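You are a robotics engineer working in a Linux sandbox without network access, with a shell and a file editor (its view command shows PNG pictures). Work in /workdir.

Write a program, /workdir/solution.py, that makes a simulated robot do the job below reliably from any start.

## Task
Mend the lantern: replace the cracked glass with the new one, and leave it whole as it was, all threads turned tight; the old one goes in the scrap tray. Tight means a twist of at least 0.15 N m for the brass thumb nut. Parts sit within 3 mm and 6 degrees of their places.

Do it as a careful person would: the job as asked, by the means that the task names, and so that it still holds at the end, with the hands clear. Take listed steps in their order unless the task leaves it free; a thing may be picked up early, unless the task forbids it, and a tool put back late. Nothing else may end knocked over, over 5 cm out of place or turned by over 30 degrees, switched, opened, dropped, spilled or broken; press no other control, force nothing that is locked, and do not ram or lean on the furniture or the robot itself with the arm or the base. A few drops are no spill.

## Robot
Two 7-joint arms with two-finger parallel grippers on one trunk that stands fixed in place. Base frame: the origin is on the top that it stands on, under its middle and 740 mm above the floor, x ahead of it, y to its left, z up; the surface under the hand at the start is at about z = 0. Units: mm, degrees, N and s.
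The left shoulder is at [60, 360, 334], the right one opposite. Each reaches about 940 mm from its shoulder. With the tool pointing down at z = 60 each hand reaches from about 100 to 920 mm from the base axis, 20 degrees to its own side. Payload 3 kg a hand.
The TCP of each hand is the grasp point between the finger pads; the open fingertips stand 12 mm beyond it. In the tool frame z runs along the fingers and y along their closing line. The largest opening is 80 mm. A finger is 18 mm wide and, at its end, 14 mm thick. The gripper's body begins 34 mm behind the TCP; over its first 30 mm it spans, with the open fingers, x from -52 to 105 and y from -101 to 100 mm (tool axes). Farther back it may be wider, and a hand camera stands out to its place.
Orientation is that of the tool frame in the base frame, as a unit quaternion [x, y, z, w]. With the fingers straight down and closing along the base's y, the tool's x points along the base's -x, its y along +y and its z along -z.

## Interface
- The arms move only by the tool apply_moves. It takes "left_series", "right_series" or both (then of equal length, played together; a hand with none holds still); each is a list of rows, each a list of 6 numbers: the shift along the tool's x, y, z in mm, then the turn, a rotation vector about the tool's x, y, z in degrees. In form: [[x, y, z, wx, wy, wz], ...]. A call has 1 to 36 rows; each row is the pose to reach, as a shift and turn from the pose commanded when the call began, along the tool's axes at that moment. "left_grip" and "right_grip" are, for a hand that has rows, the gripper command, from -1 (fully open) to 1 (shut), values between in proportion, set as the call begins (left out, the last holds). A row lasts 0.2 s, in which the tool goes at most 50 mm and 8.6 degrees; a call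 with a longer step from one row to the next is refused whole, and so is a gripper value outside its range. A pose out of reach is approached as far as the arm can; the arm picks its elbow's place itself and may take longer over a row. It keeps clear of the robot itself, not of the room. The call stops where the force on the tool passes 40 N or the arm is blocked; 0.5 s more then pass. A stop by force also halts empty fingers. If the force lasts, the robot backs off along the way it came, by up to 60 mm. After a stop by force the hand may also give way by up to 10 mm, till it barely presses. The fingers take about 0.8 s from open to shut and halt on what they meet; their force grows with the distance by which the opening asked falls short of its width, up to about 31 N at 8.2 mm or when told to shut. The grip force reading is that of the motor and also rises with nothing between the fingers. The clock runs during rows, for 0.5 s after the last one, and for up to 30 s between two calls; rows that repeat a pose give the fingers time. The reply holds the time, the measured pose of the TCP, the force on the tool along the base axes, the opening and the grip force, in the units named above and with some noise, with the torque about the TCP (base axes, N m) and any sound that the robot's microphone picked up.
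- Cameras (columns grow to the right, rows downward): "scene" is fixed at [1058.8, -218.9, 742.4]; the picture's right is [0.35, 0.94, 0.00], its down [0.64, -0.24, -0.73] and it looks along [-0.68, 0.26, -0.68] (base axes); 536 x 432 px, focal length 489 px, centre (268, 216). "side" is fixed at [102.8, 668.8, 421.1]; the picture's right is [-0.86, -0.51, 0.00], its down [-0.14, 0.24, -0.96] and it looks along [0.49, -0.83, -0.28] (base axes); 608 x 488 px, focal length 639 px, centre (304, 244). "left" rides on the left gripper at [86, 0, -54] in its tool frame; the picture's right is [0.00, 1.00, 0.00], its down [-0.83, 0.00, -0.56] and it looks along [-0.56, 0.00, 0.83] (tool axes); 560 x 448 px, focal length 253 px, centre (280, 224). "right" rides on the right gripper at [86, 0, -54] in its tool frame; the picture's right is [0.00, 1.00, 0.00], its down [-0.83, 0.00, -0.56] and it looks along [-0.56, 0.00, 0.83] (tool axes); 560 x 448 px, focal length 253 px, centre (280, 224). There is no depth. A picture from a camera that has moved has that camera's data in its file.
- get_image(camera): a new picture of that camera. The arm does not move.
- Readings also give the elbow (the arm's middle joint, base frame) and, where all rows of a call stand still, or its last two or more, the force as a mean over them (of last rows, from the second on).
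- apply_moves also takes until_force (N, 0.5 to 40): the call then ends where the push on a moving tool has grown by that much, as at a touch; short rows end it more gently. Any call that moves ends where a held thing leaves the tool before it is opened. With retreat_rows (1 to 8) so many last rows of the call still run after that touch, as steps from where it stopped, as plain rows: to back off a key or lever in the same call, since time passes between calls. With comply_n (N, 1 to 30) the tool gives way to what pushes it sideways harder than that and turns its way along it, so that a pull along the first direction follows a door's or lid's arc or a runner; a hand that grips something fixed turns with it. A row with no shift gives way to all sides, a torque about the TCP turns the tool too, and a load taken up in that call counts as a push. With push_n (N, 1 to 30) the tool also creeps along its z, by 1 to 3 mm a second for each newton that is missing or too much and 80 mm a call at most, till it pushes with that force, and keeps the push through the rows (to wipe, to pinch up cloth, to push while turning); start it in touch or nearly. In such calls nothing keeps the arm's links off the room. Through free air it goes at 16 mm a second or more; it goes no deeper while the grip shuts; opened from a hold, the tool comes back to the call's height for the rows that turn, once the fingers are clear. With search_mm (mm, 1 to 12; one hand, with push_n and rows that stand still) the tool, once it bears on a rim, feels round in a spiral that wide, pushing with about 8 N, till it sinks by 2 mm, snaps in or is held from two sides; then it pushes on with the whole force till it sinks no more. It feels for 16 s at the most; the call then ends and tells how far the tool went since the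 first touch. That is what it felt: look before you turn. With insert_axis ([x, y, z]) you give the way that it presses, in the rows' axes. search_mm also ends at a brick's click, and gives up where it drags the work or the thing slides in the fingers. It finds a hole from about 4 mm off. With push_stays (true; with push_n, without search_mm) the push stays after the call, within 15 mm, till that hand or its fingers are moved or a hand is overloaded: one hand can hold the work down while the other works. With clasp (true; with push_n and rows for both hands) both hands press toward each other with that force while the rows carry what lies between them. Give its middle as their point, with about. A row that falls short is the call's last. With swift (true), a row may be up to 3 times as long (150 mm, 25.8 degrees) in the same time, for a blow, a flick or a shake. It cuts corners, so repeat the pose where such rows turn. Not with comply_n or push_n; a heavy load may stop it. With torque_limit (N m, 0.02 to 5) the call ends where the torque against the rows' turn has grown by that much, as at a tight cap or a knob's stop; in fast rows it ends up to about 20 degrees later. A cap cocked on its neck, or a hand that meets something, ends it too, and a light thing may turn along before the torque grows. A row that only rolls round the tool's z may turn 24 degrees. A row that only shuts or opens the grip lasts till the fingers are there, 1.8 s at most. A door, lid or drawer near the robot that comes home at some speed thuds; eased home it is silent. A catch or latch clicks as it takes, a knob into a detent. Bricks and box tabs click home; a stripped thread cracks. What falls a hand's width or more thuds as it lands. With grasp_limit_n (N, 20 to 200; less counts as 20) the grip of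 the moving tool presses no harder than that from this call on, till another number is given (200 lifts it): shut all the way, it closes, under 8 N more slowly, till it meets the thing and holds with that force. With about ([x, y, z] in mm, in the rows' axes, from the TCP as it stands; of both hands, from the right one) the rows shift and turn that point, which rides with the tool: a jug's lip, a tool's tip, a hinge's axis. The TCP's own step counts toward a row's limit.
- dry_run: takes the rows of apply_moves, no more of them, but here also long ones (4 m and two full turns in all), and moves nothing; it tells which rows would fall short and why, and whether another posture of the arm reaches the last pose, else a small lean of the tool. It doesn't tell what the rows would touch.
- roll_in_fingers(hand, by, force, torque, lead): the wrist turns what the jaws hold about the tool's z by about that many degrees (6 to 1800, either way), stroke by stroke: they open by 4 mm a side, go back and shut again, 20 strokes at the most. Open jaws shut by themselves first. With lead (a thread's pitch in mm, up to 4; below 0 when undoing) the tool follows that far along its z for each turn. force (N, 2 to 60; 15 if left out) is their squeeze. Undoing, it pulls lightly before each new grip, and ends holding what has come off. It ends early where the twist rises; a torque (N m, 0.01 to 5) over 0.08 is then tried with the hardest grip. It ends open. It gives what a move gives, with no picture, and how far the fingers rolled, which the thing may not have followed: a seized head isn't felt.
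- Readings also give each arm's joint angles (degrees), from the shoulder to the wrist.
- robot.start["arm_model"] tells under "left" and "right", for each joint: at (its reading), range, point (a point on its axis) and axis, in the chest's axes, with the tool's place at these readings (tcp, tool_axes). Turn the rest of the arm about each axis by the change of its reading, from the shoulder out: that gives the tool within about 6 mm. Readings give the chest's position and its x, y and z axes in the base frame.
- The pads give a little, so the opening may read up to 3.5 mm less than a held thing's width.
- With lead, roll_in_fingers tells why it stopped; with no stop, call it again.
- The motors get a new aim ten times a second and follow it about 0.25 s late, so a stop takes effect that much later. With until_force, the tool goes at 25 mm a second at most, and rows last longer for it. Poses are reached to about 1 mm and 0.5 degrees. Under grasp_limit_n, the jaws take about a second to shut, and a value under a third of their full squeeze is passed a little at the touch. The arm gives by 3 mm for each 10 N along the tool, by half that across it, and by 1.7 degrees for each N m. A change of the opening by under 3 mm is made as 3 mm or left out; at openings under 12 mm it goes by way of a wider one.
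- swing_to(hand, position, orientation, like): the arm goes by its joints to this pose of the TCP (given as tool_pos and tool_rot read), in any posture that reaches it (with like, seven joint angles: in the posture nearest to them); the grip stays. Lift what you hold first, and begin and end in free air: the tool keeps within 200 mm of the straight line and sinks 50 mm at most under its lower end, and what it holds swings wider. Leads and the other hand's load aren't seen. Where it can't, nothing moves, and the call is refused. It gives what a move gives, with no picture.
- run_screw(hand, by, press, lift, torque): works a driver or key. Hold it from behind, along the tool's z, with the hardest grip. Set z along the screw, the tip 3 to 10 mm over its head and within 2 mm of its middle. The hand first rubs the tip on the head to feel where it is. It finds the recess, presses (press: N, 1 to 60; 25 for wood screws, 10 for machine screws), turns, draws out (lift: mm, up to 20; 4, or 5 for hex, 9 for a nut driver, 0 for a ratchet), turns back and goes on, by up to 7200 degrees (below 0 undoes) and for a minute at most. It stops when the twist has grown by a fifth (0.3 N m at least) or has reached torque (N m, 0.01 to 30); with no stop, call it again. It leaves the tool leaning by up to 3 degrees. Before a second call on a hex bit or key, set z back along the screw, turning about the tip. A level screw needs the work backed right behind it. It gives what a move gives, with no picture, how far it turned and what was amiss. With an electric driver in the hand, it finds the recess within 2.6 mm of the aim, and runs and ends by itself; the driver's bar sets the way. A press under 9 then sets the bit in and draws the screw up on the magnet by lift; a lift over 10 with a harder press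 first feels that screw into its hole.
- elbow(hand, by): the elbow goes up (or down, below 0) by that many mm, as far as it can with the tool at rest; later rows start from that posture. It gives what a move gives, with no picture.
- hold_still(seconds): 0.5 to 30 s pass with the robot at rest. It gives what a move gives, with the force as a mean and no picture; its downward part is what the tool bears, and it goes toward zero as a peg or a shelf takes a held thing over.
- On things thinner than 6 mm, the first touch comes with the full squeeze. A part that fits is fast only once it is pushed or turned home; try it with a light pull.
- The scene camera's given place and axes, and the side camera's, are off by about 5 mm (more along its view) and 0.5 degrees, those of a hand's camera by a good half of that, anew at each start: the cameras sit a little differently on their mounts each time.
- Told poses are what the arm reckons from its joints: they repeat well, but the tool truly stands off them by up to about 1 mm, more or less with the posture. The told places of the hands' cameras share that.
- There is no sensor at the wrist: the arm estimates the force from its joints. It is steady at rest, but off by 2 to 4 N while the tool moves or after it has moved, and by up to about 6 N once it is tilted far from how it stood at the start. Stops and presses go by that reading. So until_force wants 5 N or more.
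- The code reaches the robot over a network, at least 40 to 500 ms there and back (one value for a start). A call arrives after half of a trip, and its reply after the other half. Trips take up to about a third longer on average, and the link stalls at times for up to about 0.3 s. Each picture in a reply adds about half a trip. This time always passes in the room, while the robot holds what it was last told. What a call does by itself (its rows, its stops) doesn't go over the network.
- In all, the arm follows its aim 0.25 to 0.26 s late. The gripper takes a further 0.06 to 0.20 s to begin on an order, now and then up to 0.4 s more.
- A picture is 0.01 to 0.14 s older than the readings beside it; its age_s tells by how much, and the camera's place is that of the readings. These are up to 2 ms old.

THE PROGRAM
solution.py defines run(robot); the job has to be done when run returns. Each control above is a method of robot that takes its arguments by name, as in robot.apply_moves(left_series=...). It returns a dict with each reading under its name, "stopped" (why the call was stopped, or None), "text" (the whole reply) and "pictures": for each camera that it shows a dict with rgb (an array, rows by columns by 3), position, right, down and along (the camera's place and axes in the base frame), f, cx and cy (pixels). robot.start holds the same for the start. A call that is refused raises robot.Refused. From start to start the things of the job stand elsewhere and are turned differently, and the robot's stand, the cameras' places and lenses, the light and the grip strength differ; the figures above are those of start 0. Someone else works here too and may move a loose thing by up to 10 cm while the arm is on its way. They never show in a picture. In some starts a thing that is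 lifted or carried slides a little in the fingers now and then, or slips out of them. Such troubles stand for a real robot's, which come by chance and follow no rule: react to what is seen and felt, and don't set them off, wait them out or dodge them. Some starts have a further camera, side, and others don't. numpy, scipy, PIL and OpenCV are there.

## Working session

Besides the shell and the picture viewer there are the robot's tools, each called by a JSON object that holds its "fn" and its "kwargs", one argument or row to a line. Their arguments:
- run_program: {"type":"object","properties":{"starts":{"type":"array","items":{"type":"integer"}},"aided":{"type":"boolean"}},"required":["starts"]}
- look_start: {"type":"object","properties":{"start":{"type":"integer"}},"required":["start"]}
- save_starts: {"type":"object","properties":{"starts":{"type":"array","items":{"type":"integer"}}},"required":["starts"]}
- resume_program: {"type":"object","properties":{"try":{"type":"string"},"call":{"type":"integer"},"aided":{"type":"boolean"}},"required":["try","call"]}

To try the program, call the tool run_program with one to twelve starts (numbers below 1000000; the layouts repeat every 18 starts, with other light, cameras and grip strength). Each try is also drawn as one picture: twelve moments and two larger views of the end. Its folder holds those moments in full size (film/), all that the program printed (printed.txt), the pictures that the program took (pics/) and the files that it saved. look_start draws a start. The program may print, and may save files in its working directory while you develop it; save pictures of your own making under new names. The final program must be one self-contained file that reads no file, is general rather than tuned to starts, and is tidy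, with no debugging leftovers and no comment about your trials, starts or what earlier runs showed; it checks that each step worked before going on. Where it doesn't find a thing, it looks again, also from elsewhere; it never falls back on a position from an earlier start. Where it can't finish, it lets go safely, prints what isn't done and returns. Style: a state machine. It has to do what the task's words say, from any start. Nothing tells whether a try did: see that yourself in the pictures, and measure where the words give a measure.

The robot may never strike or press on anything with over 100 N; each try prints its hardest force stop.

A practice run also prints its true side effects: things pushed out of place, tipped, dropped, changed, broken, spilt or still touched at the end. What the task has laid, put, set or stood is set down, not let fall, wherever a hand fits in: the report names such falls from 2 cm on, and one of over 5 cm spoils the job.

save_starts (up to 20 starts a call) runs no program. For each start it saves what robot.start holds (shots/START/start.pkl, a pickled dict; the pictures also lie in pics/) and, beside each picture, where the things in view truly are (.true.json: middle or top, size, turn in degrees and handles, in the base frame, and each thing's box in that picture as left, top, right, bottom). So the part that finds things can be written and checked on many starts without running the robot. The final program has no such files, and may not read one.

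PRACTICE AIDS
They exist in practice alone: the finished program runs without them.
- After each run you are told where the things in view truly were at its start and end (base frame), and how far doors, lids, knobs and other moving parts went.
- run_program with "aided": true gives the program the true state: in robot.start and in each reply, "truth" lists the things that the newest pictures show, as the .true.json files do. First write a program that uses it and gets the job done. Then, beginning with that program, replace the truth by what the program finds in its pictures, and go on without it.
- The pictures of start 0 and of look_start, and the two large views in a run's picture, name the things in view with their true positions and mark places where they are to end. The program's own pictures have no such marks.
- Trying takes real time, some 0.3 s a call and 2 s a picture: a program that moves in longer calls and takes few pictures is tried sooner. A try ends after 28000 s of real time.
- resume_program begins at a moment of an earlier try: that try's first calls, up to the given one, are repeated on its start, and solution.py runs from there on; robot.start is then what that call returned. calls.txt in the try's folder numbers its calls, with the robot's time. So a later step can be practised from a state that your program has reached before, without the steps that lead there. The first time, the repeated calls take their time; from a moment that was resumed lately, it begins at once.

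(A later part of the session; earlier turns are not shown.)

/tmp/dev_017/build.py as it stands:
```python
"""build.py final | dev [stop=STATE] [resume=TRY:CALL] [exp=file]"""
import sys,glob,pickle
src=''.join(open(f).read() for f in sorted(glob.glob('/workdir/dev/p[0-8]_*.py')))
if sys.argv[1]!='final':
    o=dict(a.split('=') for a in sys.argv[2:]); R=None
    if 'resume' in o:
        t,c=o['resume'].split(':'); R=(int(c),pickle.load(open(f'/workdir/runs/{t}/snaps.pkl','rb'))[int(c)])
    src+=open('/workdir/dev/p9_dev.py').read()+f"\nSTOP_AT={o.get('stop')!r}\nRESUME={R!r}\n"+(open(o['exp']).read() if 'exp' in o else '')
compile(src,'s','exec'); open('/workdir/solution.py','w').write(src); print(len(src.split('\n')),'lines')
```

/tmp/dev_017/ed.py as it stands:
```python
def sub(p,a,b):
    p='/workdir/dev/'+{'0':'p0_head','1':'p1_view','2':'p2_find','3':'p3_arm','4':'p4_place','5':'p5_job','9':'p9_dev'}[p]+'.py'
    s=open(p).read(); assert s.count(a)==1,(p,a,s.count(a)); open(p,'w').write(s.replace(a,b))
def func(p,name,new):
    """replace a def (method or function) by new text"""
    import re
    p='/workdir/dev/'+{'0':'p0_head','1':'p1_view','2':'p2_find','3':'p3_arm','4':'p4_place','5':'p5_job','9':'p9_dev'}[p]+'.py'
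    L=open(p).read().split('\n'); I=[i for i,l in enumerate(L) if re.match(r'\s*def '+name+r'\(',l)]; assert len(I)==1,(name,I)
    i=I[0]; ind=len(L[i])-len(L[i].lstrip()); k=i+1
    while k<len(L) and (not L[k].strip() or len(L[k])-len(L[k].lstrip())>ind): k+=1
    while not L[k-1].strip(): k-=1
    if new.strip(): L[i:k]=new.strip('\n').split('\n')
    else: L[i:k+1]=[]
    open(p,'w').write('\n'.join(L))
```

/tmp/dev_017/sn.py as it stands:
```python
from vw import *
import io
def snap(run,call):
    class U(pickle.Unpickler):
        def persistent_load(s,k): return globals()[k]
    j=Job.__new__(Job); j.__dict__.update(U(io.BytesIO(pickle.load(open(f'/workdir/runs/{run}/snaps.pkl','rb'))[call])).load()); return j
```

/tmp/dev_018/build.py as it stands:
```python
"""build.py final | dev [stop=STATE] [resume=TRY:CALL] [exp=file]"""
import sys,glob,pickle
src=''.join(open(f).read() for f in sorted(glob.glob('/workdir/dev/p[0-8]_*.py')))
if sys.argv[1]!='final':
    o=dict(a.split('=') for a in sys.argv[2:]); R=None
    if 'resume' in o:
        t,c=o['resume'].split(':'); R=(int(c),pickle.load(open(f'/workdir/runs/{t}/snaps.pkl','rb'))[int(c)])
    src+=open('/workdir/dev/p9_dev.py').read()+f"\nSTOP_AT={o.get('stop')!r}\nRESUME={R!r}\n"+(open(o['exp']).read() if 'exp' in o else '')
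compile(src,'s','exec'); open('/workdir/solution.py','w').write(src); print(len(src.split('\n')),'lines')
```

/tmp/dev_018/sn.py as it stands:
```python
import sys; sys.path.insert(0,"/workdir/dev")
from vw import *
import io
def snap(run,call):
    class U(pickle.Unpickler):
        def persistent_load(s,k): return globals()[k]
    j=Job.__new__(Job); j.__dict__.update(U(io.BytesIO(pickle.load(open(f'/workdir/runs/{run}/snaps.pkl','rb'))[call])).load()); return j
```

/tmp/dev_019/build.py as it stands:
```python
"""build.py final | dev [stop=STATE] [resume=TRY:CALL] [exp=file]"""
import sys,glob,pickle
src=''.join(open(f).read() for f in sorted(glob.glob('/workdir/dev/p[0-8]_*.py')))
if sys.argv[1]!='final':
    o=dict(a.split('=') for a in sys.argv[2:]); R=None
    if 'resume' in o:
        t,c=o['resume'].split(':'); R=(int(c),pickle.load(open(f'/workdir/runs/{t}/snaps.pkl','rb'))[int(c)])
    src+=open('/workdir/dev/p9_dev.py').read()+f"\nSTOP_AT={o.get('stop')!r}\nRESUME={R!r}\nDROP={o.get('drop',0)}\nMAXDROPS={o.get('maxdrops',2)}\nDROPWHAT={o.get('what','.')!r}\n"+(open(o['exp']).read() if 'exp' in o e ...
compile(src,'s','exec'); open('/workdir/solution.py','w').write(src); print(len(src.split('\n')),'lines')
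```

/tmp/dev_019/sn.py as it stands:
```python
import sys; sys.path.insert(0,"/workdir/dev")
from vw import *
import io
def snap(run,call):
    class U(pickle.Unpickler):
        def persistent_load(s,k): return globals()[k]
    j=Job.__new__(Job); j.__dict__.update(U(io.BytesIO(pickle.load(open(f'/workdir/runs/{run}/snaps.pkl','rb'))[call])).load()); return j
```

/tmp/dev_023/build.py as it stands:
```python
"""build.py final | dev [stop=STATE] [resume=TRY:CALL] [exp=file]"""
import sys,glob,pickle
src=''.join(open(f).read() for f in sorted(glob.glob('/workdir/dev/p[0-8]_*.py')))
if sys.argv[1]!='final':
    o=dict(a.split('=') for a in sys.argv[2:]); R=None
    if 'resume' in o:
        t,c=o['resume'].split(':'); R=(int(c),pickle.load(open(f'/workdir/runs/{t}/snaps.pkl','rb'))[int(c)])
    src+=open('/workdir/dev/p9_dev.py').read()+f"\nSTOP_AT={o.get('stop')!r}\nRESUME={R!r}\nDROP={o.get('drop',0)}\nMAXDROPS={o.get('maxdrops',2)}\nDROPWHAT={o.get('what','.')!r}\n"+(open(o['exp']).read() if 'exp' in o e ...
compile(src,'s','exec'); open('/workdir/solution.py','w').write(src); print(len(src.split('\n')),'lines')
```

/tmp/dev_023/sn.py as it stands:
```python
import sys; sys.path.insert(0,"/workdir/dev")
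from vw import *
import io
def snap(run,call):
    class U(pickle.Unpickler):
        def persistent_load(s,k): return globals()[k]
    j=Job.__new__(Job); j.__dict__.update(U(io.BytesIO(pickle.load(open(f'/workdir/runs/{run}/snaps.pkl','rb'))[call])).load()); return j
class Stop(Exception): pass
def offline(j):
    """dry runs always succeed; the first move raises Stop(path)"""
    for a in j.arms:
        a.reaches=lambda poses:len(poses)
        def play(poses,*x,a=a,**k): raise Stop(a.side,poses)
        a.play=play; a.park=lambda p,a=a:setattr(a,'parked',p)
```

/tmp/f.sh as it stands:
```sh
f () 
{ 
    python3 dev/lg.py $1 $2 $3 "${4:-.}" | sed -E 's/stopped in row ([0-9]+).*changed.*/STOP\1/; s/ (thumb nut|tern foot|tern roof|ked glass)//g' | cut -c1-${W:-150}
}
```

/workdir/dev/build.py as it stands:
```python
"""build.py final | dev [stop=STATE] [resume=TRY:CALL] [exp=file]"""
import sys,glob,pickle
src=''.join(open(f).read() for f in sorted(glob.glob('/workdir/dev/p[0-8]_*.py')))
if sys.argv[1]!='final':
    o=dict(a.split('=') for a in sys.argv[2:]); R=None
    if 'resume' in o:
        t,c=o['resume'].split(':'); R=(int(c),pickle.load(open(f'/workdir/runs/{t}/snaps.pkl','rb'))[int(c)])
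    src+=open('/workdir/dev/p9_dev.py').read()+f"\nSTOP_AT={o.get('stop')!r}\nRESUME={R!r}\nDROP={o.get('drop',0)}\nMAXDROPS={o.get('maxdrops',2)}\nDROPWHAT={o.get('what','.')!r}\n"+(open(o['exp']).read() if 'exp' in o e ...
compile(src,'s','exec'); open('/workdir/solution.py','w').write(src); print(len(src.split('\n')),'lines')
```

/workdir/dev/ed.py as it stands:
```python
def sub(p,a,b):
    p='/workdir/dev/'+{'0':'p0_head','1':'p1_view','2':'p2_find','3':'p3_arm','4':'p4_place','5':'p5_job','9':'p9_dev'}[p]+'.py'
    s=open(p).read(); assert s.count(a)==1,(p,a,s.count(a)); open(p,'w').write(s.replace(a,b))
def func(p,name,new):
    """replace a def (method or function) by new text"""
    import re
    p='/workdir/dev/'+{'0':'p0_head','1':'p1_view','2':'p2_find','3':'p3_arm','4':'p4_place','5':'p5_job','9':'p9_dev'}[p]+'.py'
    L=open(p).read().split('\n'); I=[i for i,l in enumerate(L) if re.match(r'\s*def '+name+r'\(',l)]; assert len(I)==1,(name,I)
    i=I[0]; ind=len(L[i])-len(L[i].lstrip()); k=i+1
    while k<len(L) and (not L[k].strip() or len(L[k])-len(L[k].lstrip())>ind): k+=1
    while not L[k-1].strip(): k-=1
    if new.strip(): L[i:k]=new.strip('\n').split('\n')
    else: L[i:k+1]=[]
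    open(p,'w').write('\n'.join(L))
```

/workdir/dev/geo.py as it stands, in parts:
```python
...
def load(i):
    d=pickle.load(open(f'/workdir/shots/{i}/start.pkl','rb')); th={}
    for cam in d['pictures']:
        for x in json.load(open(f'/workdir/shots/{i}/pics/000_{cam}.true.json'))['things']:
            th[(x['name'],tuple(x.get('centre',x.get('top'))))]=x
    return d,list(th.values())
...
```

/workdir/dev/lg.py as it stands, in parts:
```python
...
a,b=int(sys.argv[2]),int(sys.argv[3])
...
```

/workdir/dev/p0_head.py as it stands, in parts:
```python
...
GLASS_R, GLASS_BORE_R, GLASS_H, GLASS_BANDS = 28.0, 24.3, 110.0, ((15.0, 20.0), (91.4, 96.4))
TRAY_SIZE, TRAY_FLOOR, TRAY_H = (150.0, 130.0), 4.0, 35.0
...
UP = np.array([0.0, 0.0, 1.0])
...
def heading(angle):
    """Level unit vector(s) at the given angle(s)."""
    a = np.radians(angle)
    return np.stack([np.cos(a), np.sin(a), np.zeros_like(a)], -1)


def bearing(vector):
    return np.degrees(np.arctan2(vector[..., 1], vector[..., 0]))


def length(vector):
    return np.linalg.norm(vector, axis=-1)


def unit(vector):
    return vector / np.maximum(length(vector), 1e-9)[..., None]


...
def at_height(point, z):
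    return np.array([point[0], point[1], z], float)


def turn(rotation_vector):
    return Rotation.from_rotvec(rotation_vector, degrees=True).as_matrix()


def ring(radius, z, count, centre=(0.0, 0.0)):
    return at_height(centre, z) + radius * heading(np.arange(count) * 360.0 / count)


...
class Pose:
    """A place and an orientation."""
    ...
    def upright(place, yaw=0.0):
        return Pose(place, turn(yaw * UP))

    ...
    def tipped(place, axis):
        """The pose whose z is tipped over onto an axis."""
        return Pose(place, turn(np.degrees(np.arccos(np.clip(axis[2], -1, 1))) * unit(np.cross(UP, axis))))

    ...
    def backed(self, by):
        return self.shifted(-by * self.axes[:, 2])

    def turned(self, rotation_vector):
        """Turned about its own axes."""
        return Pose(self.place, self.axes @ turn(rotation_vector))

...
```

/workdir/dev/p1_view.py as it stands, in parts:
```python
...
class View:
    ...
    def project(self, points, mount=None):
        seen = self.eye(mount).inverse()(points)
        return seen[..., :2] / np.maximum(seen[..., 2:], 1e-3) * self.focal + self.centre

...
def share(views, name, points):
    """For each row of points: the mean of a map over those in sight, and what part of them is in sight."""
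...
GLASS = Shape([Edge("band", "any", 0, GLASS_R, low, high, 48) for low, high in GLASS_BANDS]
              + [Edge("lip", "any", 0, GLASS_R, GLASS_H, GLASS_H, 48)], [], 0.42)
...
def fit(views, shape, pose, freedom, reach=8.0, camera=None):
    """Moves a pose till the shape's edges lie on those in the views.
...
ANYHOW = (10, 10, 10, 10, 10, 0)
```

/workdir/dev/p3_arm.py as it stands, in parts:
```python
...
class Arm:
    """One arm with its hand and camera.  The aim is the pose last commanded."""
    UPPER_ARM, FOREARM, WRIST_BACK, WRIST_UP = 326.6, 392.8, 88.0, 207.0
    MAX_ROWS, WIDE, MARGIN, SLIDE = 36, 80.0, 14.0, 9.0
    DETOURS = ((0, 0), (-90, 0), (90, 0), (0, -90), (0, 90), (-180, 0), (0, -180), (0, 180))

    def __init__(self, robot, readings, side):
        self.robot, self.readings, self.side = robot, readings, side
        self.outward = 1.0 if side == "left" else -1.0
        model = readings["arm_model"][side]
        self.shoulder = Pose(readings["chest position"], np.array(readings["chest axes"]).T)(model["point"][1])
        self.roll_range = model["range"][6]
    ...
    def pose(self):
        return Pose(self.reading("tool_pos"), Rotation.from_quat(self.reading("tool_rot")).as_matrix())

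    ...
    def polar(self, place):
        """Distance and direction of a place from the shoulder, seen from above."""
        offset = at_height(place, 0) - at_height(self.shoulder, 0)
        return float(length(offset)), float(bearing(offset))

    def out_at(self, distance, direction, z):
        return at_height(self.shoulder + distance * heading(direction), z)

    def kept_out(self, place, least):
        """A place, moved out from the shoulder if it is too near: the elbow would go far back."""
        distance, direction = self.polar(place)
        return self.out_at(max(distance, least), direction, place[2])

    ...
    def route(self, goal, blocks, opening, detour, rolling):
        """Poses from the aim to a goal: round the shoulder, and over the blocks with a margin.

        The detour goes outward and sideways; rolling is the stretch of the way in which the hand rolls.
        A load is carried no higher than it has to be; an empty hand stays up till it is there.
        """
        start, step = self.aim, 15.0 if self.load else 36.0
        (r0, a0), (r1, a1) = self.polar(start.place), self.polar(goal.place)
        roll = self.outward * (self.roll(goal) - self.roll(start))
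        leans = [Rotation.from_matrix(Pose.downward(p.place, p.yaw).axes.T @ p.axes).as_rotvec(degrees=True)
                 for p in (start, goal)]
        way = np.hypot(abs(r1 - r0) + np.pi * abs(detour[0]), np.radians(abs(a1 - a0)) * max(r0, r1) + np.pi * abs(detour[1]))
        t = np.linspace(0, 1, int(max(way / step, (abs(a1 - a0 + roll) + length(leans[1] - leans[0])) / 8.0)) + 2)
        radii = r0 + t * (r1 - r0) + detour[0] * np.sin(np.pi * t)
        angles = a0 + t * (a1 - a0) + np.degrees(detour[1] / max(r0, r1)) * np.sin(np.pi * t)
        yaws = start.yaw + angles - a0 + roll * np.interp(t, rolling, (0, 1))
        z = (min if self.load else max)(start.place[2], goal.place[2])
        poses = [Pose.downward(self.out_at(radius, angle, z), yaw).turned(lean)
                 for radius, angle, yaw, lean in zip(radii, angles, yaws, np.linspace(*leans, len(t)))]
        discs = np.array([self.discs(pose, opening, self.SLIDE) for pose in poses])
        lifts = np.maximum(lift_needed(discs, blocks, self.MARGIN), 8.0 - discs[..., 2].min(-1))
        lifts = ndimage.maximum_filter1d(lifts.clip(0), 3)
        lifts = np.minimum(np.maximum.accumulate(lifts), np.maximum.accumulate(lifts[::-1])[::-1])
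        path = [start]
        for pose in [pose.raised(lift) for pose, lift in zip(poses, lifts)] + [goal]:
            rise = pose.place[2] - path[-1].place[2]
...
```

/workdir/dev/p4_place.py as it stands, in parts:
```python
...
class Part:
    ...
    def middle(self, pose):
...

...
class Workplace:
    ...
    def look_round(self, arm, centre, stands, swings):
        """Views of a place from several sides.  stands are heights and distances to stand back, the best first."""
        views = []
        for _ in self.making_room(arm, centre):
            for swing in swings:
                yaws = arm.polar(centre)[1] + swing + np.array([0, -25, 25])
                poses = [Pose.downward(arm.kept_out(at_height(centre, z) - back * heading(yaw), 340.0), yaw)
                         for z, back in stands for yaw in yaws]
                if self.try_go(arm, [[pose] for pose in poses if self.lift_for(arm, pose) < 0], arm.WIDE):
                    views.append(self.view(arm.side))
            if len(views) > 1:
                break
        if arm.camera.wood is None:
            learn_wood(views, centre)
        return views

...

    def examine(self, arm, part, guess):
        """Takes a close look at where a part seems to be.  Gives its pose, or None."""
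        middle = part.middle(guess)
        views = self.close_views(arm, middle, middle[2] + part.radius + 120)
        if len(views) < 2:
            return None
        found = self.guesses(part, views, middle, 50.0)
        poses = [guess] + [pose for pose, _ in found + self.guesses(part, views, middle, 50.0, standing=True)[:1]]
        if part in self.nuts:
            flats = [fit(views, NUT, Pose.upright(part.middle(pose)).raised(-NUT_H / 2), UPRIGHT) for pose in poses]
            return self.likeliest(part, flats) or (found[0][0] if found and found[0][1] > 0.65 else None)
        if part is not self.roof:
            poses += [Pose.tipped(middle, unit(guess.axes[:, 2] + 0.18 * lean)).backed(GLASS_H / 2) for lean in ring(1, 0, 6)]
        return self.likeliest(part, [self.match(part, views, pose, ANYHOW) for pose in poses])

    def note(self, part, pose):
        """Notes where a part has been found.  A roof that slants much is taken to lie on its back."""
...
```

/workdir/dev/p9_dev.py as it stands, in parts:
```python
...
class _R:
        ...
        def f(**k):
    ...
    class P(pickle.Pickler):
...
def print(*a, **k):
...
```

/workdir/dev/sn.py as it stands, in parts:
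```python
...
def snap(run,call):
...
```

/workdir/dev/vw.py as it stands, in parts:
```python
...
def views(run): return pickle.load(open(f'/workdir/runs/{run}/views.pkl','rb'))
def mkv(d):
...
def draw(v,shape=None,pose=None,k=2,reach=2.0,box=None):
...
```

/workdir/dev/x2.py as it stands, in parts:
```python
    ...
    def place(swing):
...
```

```bash
cd /workdir; . dev/f.sh; W=210; f 025_start55 338 400 'guesses|fit' | head -8; W=150; f 025_start55 745 761 '\] +r ' | tail -3; f 025_start58 0 2000 'STATE|PRINT' | sed 's/ dry .*//' | sed -n 3,22p | tr '\n' ';'; cat > /tmp/d.py <<'E'
import sys; sys.path.insert(0,'/workdir/dev')
from vw import *
V=[v for v in views('025_start55') if v['call']>340][:6]
print([(v['n'],v['call']) for v in V])
ims=[cv2.resize(draw(mkv(v),k=1),(500,400)) for v in V]
cv2.imwrite('/tmp/m.png',np.vstack([np.hstack(ims[:3]),np.hstack(ims[3:])])[...,::-1])
E
python3 /tmp/d.py
```

```text
[349] guesses cracked glass [59, 60, 61] ['[433.4 -65.6 29.1] t89 s0.59', '[ 498.2 -235.9 45.7] t69 s0.55', '[420. -67.1 56.4] t51 s0.51'] glass [400.0, 156.0, 55.0] y-89.0 t0 | [506.0, -232.0, 32.0] y-141.0 t9
[358] guesses cracked glass [62, 63, 64] ['[426.1 -59. 45.8] t71 s0.54', '[446.1 -77.9 38.5] t78 s0.49', '[419. -82.6 65.8] t13 s0.43'] glass [400.0, 156.0, 55.0] y-89.0 t0 | [506.0, -232.0, 32.0] y-141.0 t90 
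[358] guesses cracked glass [62, 63, 64] ['[436. -83.3 55. ] t0 s0.42', '[400.9 -49.6 55. ] t0 s0.40', '[475.9 -91. 55. ] t0 s0.28'] glass [400.0, 156.0, 55.0] y-89.0 t0 | [506.0, -232.0, 32.0] y-141.0 t90 
[358] fit GLASS [62, 63, 64] [399.4 -24.7 18.9] y-39.9 t82.6 d[ 2.2 -0.4 -9.1] s0.12 BAD glass [400.0, 156.0, 55.0] y-89.0 t0 | [506.0, -232.0, 32.0] y-141.0 t90 
[358] fit GLASS [62, 63, 64] [398.3 -17.4 24.4] y-24.7 t67.7 d[-3.8 -4.5 -3.5] s0.12 BAD glass [400.0, 156.0, 55.0] y-89.0 t0 | [506.0, -232.0, 32.0] y-141.0 t90 
[358] fit GLASS [62, 63, 64] [496. -68.3 31.7] y8.2 t74.2 d[-3.1 0.2 4.3] s0.11 BAD glass [400.0, 156.0, 55.0] y-89.0 t0 | [506.0, -232.0, 32.0] y-141.0 t90 
[358] fit GLASS [62, 63, 64] [410.2 -77.6 15.8] y-0.6 t11.5 d[-0.2 -4.4 3.6] s0.12 BAD glass [400.0, 156.0, 55.0] y-89.0 t0 | [506.0, -232.0, 32.0] y-141.0 t90 
[358] fit GLASS [62, 63, 64] [429.2 -86.6 -1.4] y0.1 t5.0 d[-6.8 -3.2 -1.4] s0.15 BAD glass [400.0, 156.0, 55.0] y-89.0 t0 | [506.0, -232.0, 32.0] y-141.0 t90 
[755] r 12 G-1.0 [413.2 -31.9 207.1] y42.6 tilt0.3 F[0.5, -1.4, 1.2] Tz-0.14 w80.0 g0.1 
[758] r 12 G-1.0 [412.9 -32.4 206.5] y-27.2 tilt0.2 F[-1.7, 1.1, 0.5] Tz-0.05 w80.0 g0.1 
[761] r 22 G-1.0 [ 411.3 -351.5 449.7] y-4.5 tilt0.2 F[-1.2, 1.6, 2.2] Tz-0.05 w80.0 g0.2 stopped in row 21 (right hand): the arm was blocked (forearm
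[147] STATE PUT_ASIDE nut;[157] STATE UNSCREW nut;[284] STATE PUT_ASIDE nut;[289] PRINT INJECTED DROP nut [408.5, 174.7, 64.7] ;[290] PRINT PUT_ASIDE: the nut left the fingers ;[292] STATE SEARCH nut;[319] PRINT noted nut TABLE [408. 174.8 6. ] tilt 0 axis 0 [409.0, 175.0, 6.0] y-118.0 t0 | [648.0, 15.0, 6.0] y41.0 t0 ;[319] STATE PICK_UP roof;[333] STATE PUT_ASIDE roof;[343] STATE PICK_UP cracked glass;[356] STATE SCRAP cracked glass;[369] STATE PICK_UP new glass;[381] STATE SEAT_GLASS new glass;[392] STATE PICK_UP roof;[406] STATE SEAT_ROOF roof;[410] PRINT INJECTED DROP roof [579.5, -184.2, 221.4] ;[411] PRINT SEAT_ROOF: the roof left the fingers ;[413] STATE SEARCH roof;[431] PRINT noted roof ASTRAY [ 575.9 -220. 24.8] tilt 19 axis -138 [569.0, -227.0, 54.0] y132.0 t19 ;[431] STATE PICK_UP roof;[(59, 343), (60, 346), (61, 349), (62, 352), (63, 355), (64, 358)]
```

View /tmp/m.png

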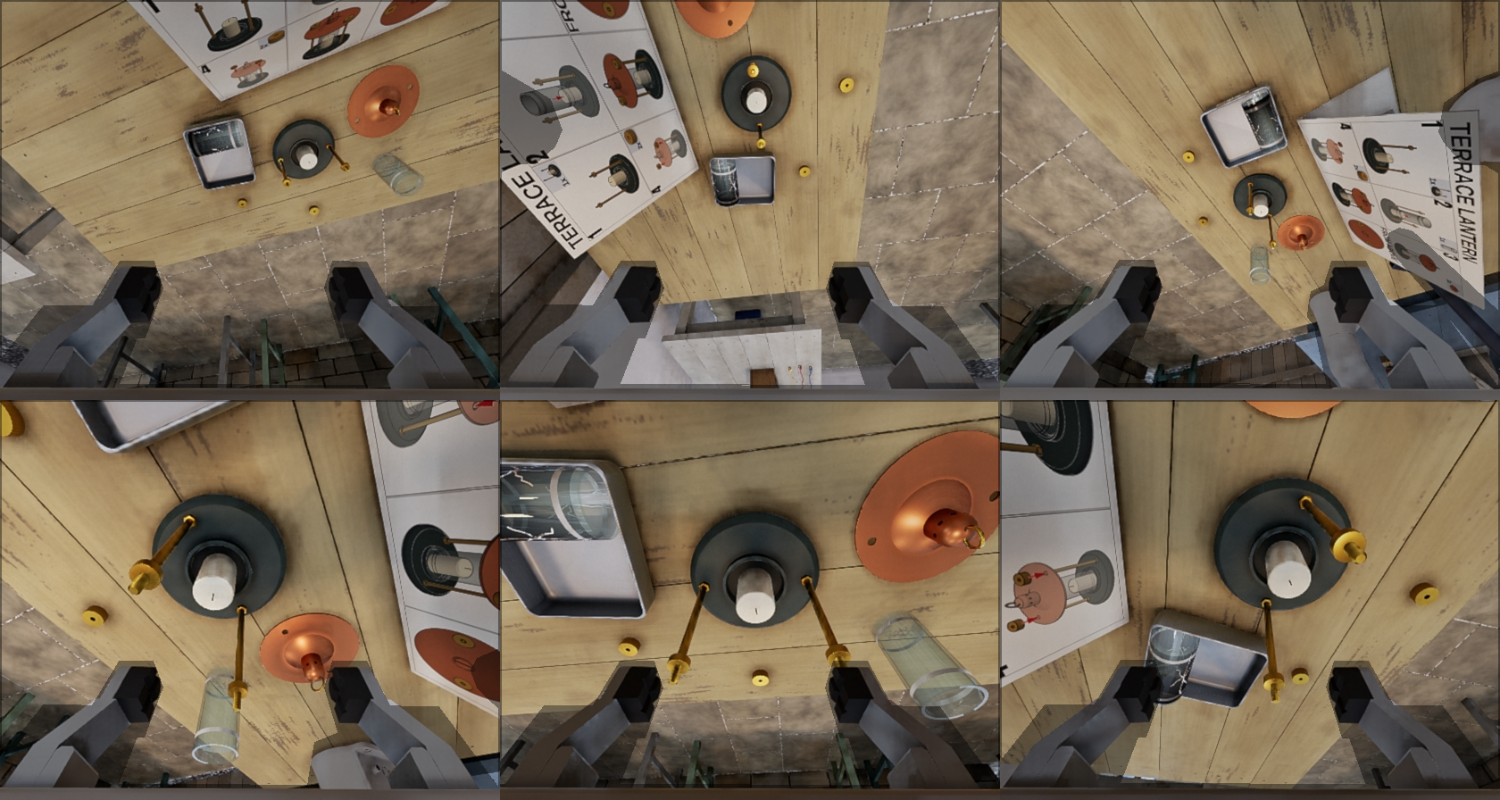

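```bash
cd /workdir; . dev/f.sh; W=130; f 025_start55 359 368 'guesses|fit' | sed 's/glass \[400.*//' | head -14; cat > /tmp/d.py <<'E'
import sys; sys.path.insert(0,'/workdir/dev')
from vw import *
A=views('025_start55'); V=[v for v in A if v['call']>359][:3]
ims=[cv2.resize(draw(mkv(v),k=1),(500,400)) for v in V]
out=[]
for v in [A[0],A[1],[a for a in A if a['cam']=='left'][0]]:
    w=mkv(v); im=cv2.resize(w.rgb.astype('u1'),None,fx=1,fy=1)
    pts=w.project(np.array([(60,-360,334),(-65,-362,640),(323,-353,657),(411,-351,450)],float)).astype('i4')
    cv2.polylines(im,[pts],False,(255,0,0),2); out.append(cv2.resize(im,(500,400)))
cv2.imwrite('/tmp/m.png',np.vstack([np.hstack(ims[:3]),np.hstack(out)])[...,::-1])
E
python3 /tmp/d.py
```

```text
[367] guesses cracked glass [65, 66, 67] ['[ 495.5 -266.5 35.9] t81 s0.59', '[ 474. -268.1 54.7] t71 s0.49', '[ 503.2 -236.2 33.4]
[367] guesses cracked glass [65, 66, 67] ['[ 465.5 -275. 55. ] t0 s0.32', '[ 496.2 -262.2 55. ] t0 s0.31', '[ 524.2 -265. 55. ] t0
[367] fit GLASS [65, 66, 67] [ 467.4 -199.2 23. ] y-27.6 t68.4 d[ 2.7 -2.4 -3.1] s0.32 BAD 
[367] fit GLASS [65, 66, 67] [ 543.7 -249.5 38.7] y12.0 t78.7 d[-4.1 2. 11. ] s0.14 BAD 
[367] fit GLASS [65, 66, 67] [ 424.5 -290.5 39.7] y17.0 t70.6 d[-2.8 0. 3.3] s0.15 BAD 
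[367] fit GLASS [65, 66, 67] [ 472.1 -190.1 25.4] y-48.3 t86.9 d[ 7.1 7. -2.4] s0.32 BAD 
[367] fit GLASS [65, 66, 67] [ 469.8 -270.4 -0. ] y0.1 t4.5 d[ 4.3 4.6 -0. ] s0.10 BAD 
[367] fit GLASS [65, 66, 67] [ 463.6 -203.1 25.1] y-26.4 t69.3 d[ 4.2 -2.1 -3.2] s0.26 BAD 
[367] fit GLASS [65, 66, 67] [ 461. -207.9 24.9] y-22.6 t66.4 d[ 2.9 -3.7 -0.4] s0.24 BAD 
[367] fit GLASS [65, 66, 67] [ 464.3 -202.8 24.5] y-24.3 t66.5 d[ 0.1 -3.2 2.1] s0.31 BAD 
[367] fit GLASS [65, 66, 67] [ 474.6 -193.3 22.9] y-26.4 t67.5 d[ 2.6 -0.7 -1.2] s0.31 BAD 
[367] fit GLASS [65, 66, 67] [ 473.6 -193.5 24.7] y-27.2 t69.2 d[ 2.1 -2.1 -2.7] s0.30 BAD 
[367] fit GLASS [65, 66, 67] [ 468.1 -198.1 24. ] y-28.0 t69.1 d[ 2.9 -3. -4.9] s0.29 BAD 
```

View /tmp/m.png

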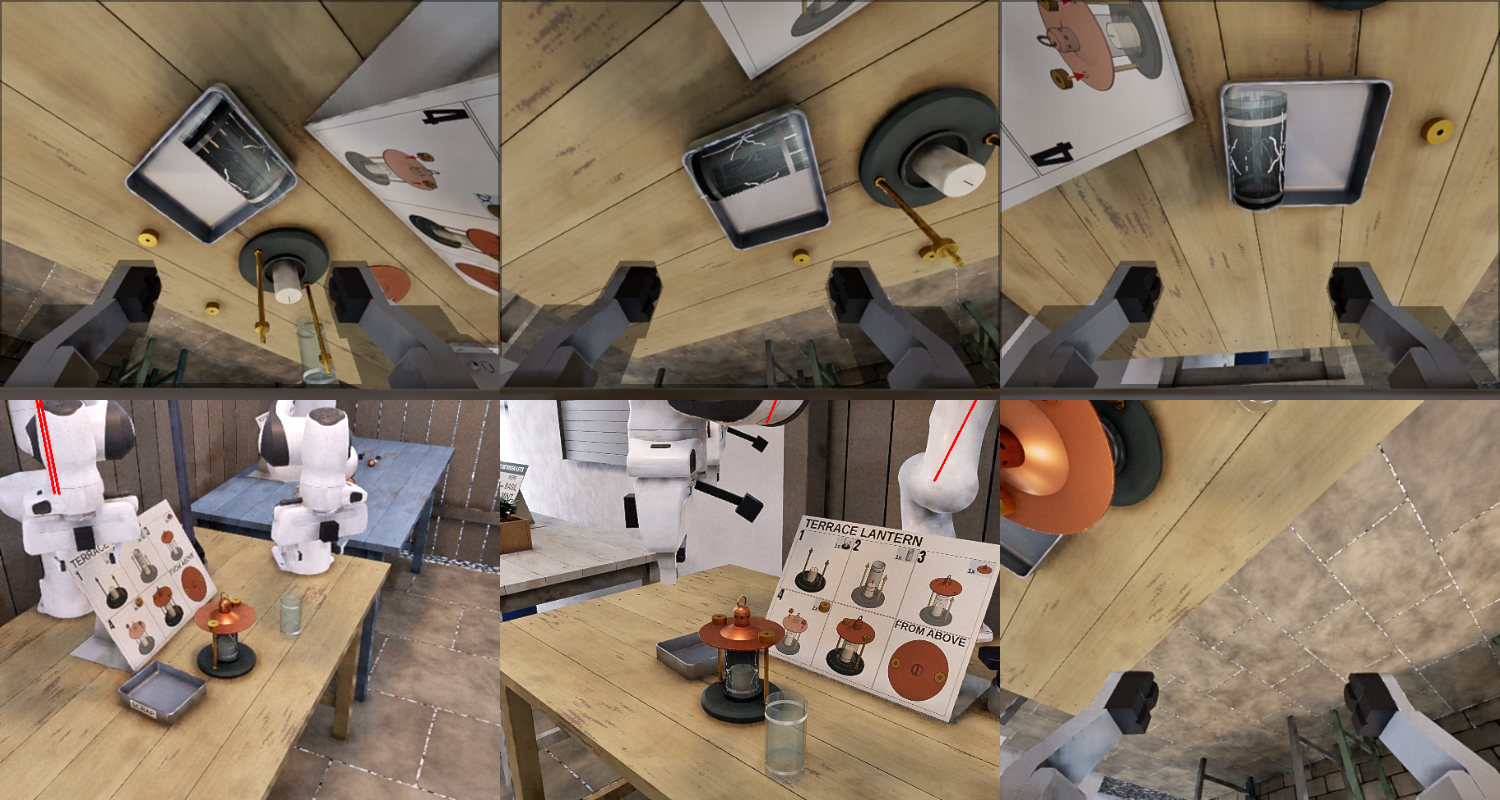

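```bash
cd /workdir; cat > /tmp/d.py <<'E'
import sys; sys.path.insert(0,'/workdir/dev')
from sn import *
import time
A=views('025_start55'); V=[mkv(v) for v in A if v['call']>359][:3]; j=snap('025_start55',340)
print(j.tray.place,j.tray.yaw,[ (x['centre'],x['yaw'],x['tilt']) for x in V[0].d['truth'] if x['name']=='cracked glass'])
for a in (128,308):
    p=Pose.tipped((506,-232,32),heading(float(a))).backed(55); r=fit(V,GLASS,p,ANYHOW,7.); print(a,j.old.middle(r.pose),r.pose.tilt,bearing(r.pose.axes[:,2]),r.support)
t=time.time()
for turn_ in (0,90,180,270):
  for off in (-40,-20,0,20,40):
    y=j.tray.yaw+turn_; p=Pose.tipped(j.tray.place+off*heading(y+90)+32*UP,heading(y)).backed(55); r=fit(V,GLASS,p,ANYHOW,7.); print(turn_,off,j.old.middle(r.pose),round(r.pose.tilt),round(r.support,2),end=' | ')
  print()
print(time.time()-t)
x,y=TRAY_SIZE; pts=j.tray(np.array([(a,b,4) for a in np.linspace(-50,50,11) for b in np.linspace(-42,42,9)]))
print([share([v],'is smoky',pts) for v in V])
for run in sorted(glob.glob('/workdir/runs/025*/views.pkl')):
    A=pickle.load(open(run,'rb')); T=[x for v in A for x in v['truth'] or [] if x['name']=='scrap tray'][0]; P=Pose.upright(at_height(T['centre'],0),T['yaw'])
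    pts=P(np.array([(a,b,4) for a in np.linspace(-50,50,11) for b in np.linspace(-42,42,9)]))
    out=[]
    for v in A:
        if v['cam']=='right' and v['wood'] is not None and v['tool'][0][2]>230 and v['state'][0] in('SURVEY','INSPECT','SEARCH') and len(out)<12:
            s,seen=share([mkv(v)],'is smoky',pts)
            if seen>.9: out.append(f"{v['state'][0][:2]}{s:.2f}")
    print(run[14:26],*out)
E
python3 /tmp/d.py
```

```text
[ 536. -206.    0.] 40.0 [([506.0, -232.0, 32.0], -141.0, 90)]
128 [ 505.3 -232.7   32. ] 89.89845775321048 128.82031703103686 0.5168539325842697
308 [ 505.1 -231.1   31.7] 90.2437249286847 -51.19941107475155 0.5121293800539084
0 -40 [ 562.3 -235.2   30. ] 91 0.17 | 0 -20 [ 551.9 -225.4   33.2] 90 0.16 | 0 0 [ 536.  -208.6   34.6] 86 0.14 | 0 20 [ 519.4 -187.8   38.7] 86 0.18 | 0 40 [ 513.6 -179.3   31.8] 84 0.21 | 
90 -40 [ 565.4 -175.4   34.1] 89 0.12 | 90 -20 [ 547.6 -198.9   43. ] 90 0.14 | 90 0 [ 532.2 -211.    27.4] 90 0.23 | 90 20 [ 513.6 -224.6   30.5] 86 0.24 | 90 40 [ 505.3 -232.7   32. ] 90 0.5 | 
180 -40 [ 511.9 -179.5   30. ] 89 0.22 | 180 -20 [ 520.6 -187.9   29.7] 86 0.2 | 180 0 [ 537.3 -209.8   27. ] 88 0.19 | 180 20 [ 549.3 -222.    26.3] 87 0.17 | 180 40 [ 561.1 -234.6   30.2] 89 0.22 | 
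270 -40 [ 505.1 -231.1   31.6] 90 0.52 | 270 -20 [ 512.5 -224.2   32.6] 90 0.23 | 270 0 [ 532.9 -204.1   42.1] 90 0.21 | 270 20 [ 545.6 -196.8   41.3] 92 0.14 | 270 40 [ 565.7 -179.4   36.2] 93 0.1 | 
0.9343512058258057
[(np.float32(0.3378117), np.float32(1.0)), (np.float32(0.30881077), np.float32(1.0)), (np.float32(0.16619319), np.float32(1.0))]
025_start115 SU0.00 SU0.00 SU0.00 SU0.02 SU0.12
025_start133 SU0.00 SU0.00 SU0.00 SU0.02 SU0.11
025_start54/ SU0.09 SU0.11 SE0.35 SE0.30 IN0.37 IN0.29 IN0.17
025_start55/ SU0.00 SU0.01 SE0.23 SE0.10 SE0.15 SE0.13 SE0.25 SE0.09 SE0.14 SE0.08 SE0.04 SE0.10
025_start56/ SU0.00 SU0.00 SE0.23 SE0.28 SE0.15 IN0.32 IN0.21 IN0.07
025_start57/ SU0.09 SU0.09 SE0.07 SE0.10 SE0.04 SE0.17 SE0.00 SE0.00 SE0.06 SE0.15 SE0.00 IN0.43
025_start58/ SU0.00 SU0.00 SE0.00 SE0.01 SE0.23 SE0.17 SE0.33 IN0.25 IN0.13 IN0.30
025_start59/ SU0.00 SU0.00 SE0.23 SE0.21 SE0.23 SE0.24 SE0.04 IN0.27 IN0.23 IN0.00
025_start62/ SU0.00 SU0.00 IN0.29 IN0.23 IN0.08
025_start65/ SU0.00 SU0.00 IN0.30 IN0.34 IN0.00
025_start79/ SU0.00 SU0.00 SU0.00 SU0.03 SU0.11
025_start97/ SU0.00 SU0.00 SU0.00 SU0.04 SU0.00 SU0.11
```

```bash
cd /workdir/dev; cat > /tmp/e5.py <<'E'
import sys; sys.path.insert(0,'/workdir/dev')
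from ed import *
func('3','kept_out','''
    def kept_out(self, place):
        """A place, moved out from the shoulder so far that the elbow does not go back, where no camera sees the room."""
        distance, direction = self.polar(place)
        return self.out_at(max(distance, np.interp(place[2], (150, 240, 450), (320, 380, 450))), direction, place[2])
''')
sub('4','back * heading(yaw), 340.0), yaw)','back * heading(yaw)), yaw)')
sub('3','''        A load is carried no higher than it has to be; an empty hand stays up till it is there.
''','''        A load is carried no higher than it has to be; an empty hand keeps over the height of loose parts if it can.
''')
sub('3','''        z = (min if self.load else max)(start.place[2], goal.place[2])
''','''        z = np.clip(0.0 if self.load else self.CRUISE, *sorted([start.place[2], goal.place[2]]))
''')
sub('3','MAX_ROWS, WIDE, MARGIN, SLIDE = 36, 80.0, 14.0, 9.0','MAX_ROWS, WIDE, MARGIN, SLIDE, CRUISE = 36, 80.0, 14.0, 9.0, 260.0')
sub('4','''lean)).backed(GLASS_H / 2) for lean in ring(1, 0, 6)]
''','''lean)).backed(GLASS_H / 2) for lean in ring(1, 0, 6)]
            poses += self.lying_in_tray() if length((middle - self.tray.place)[:2]) < 90 else []
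''')
sub('4','''    def examine(self''','''    def lying_in_tray(self):
        """Poses of a glass that lies in the tray."""
        return [self.tray.turned(yaw * UP) * Pose((along - GLASS_H / 2, across, TRAY_FLOOR + GLASS_R), turn((0, 90, 0)))
                for yaw in (0, 90) for along in (-12, 0, 12) for across in range(-42, 43, 14)]

    def examine(self''')
E
python3 /tmp/e5.py; cd ..; python3 dev/build.py dev stop=UNSCREW; cat > /tmp/d.py <<'E'
import sys; sys.path.insert(0,'/workdir/dev')
from sn import *
A=views('025_start55'); V=[mkv(v) for v in A if v['call']>359][:3]; j=snap('025_start55',340)
j.close_views=lambda *a:V
p=j.examine(j.main,j.old,Pose.tipped((498,-236,46),unit(np.array([.6,-.7,.35]))).backed(55)); j.note(j.old,p); print(j.old.where,j.old.middle(p))
E
python3 /tmp/d.py; cat dev/sh.py | head -30
```

```text
2080 lines
Where.TRAY [ 506.3 -231.9   31.9]
"""sh.py RUN [pattern] : condensed log"""
import sys,re,glob
for d in sorted(glob.glob(f'/workdir/runs/{sys.argv[1]}*'),key=lambda d:int(d.split('start')[-1])):
    L=open(d+'/dev.txt').read().split('\n'); print('==',d.split('/')[-1])
    out=[]
    for l in L:
        m=re.match(r'\[(\d+) t([\d.]+)\] (STATE|PRINT|REFUSED) (.*)',l)
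        if m and m[3]=='STATE': out.append(f"{m[4].split(' dry')[0].replace(' None','').lower().replace('cracked glass','old').replace('new glass','new').replace('put_aside','aside').replace('pick_up','pick').replace(' ',':')}@{m[1]}")
        elif m: out.append(f"\n !{m[1]} {re.sub(r'  +',' ',m[4].replace('INJECTED DROP','INJ').replace('the ',''))[:70]} |")
        elif 'Error' in l: out.append('\n   '+l[:200])
    print('  ',' '.join(out),L[-2][:14])
```

```bash
cd /workdir; python3 dev/build.py dev drop=0.2 maxdrops=2
```

```text
2080 lines
```

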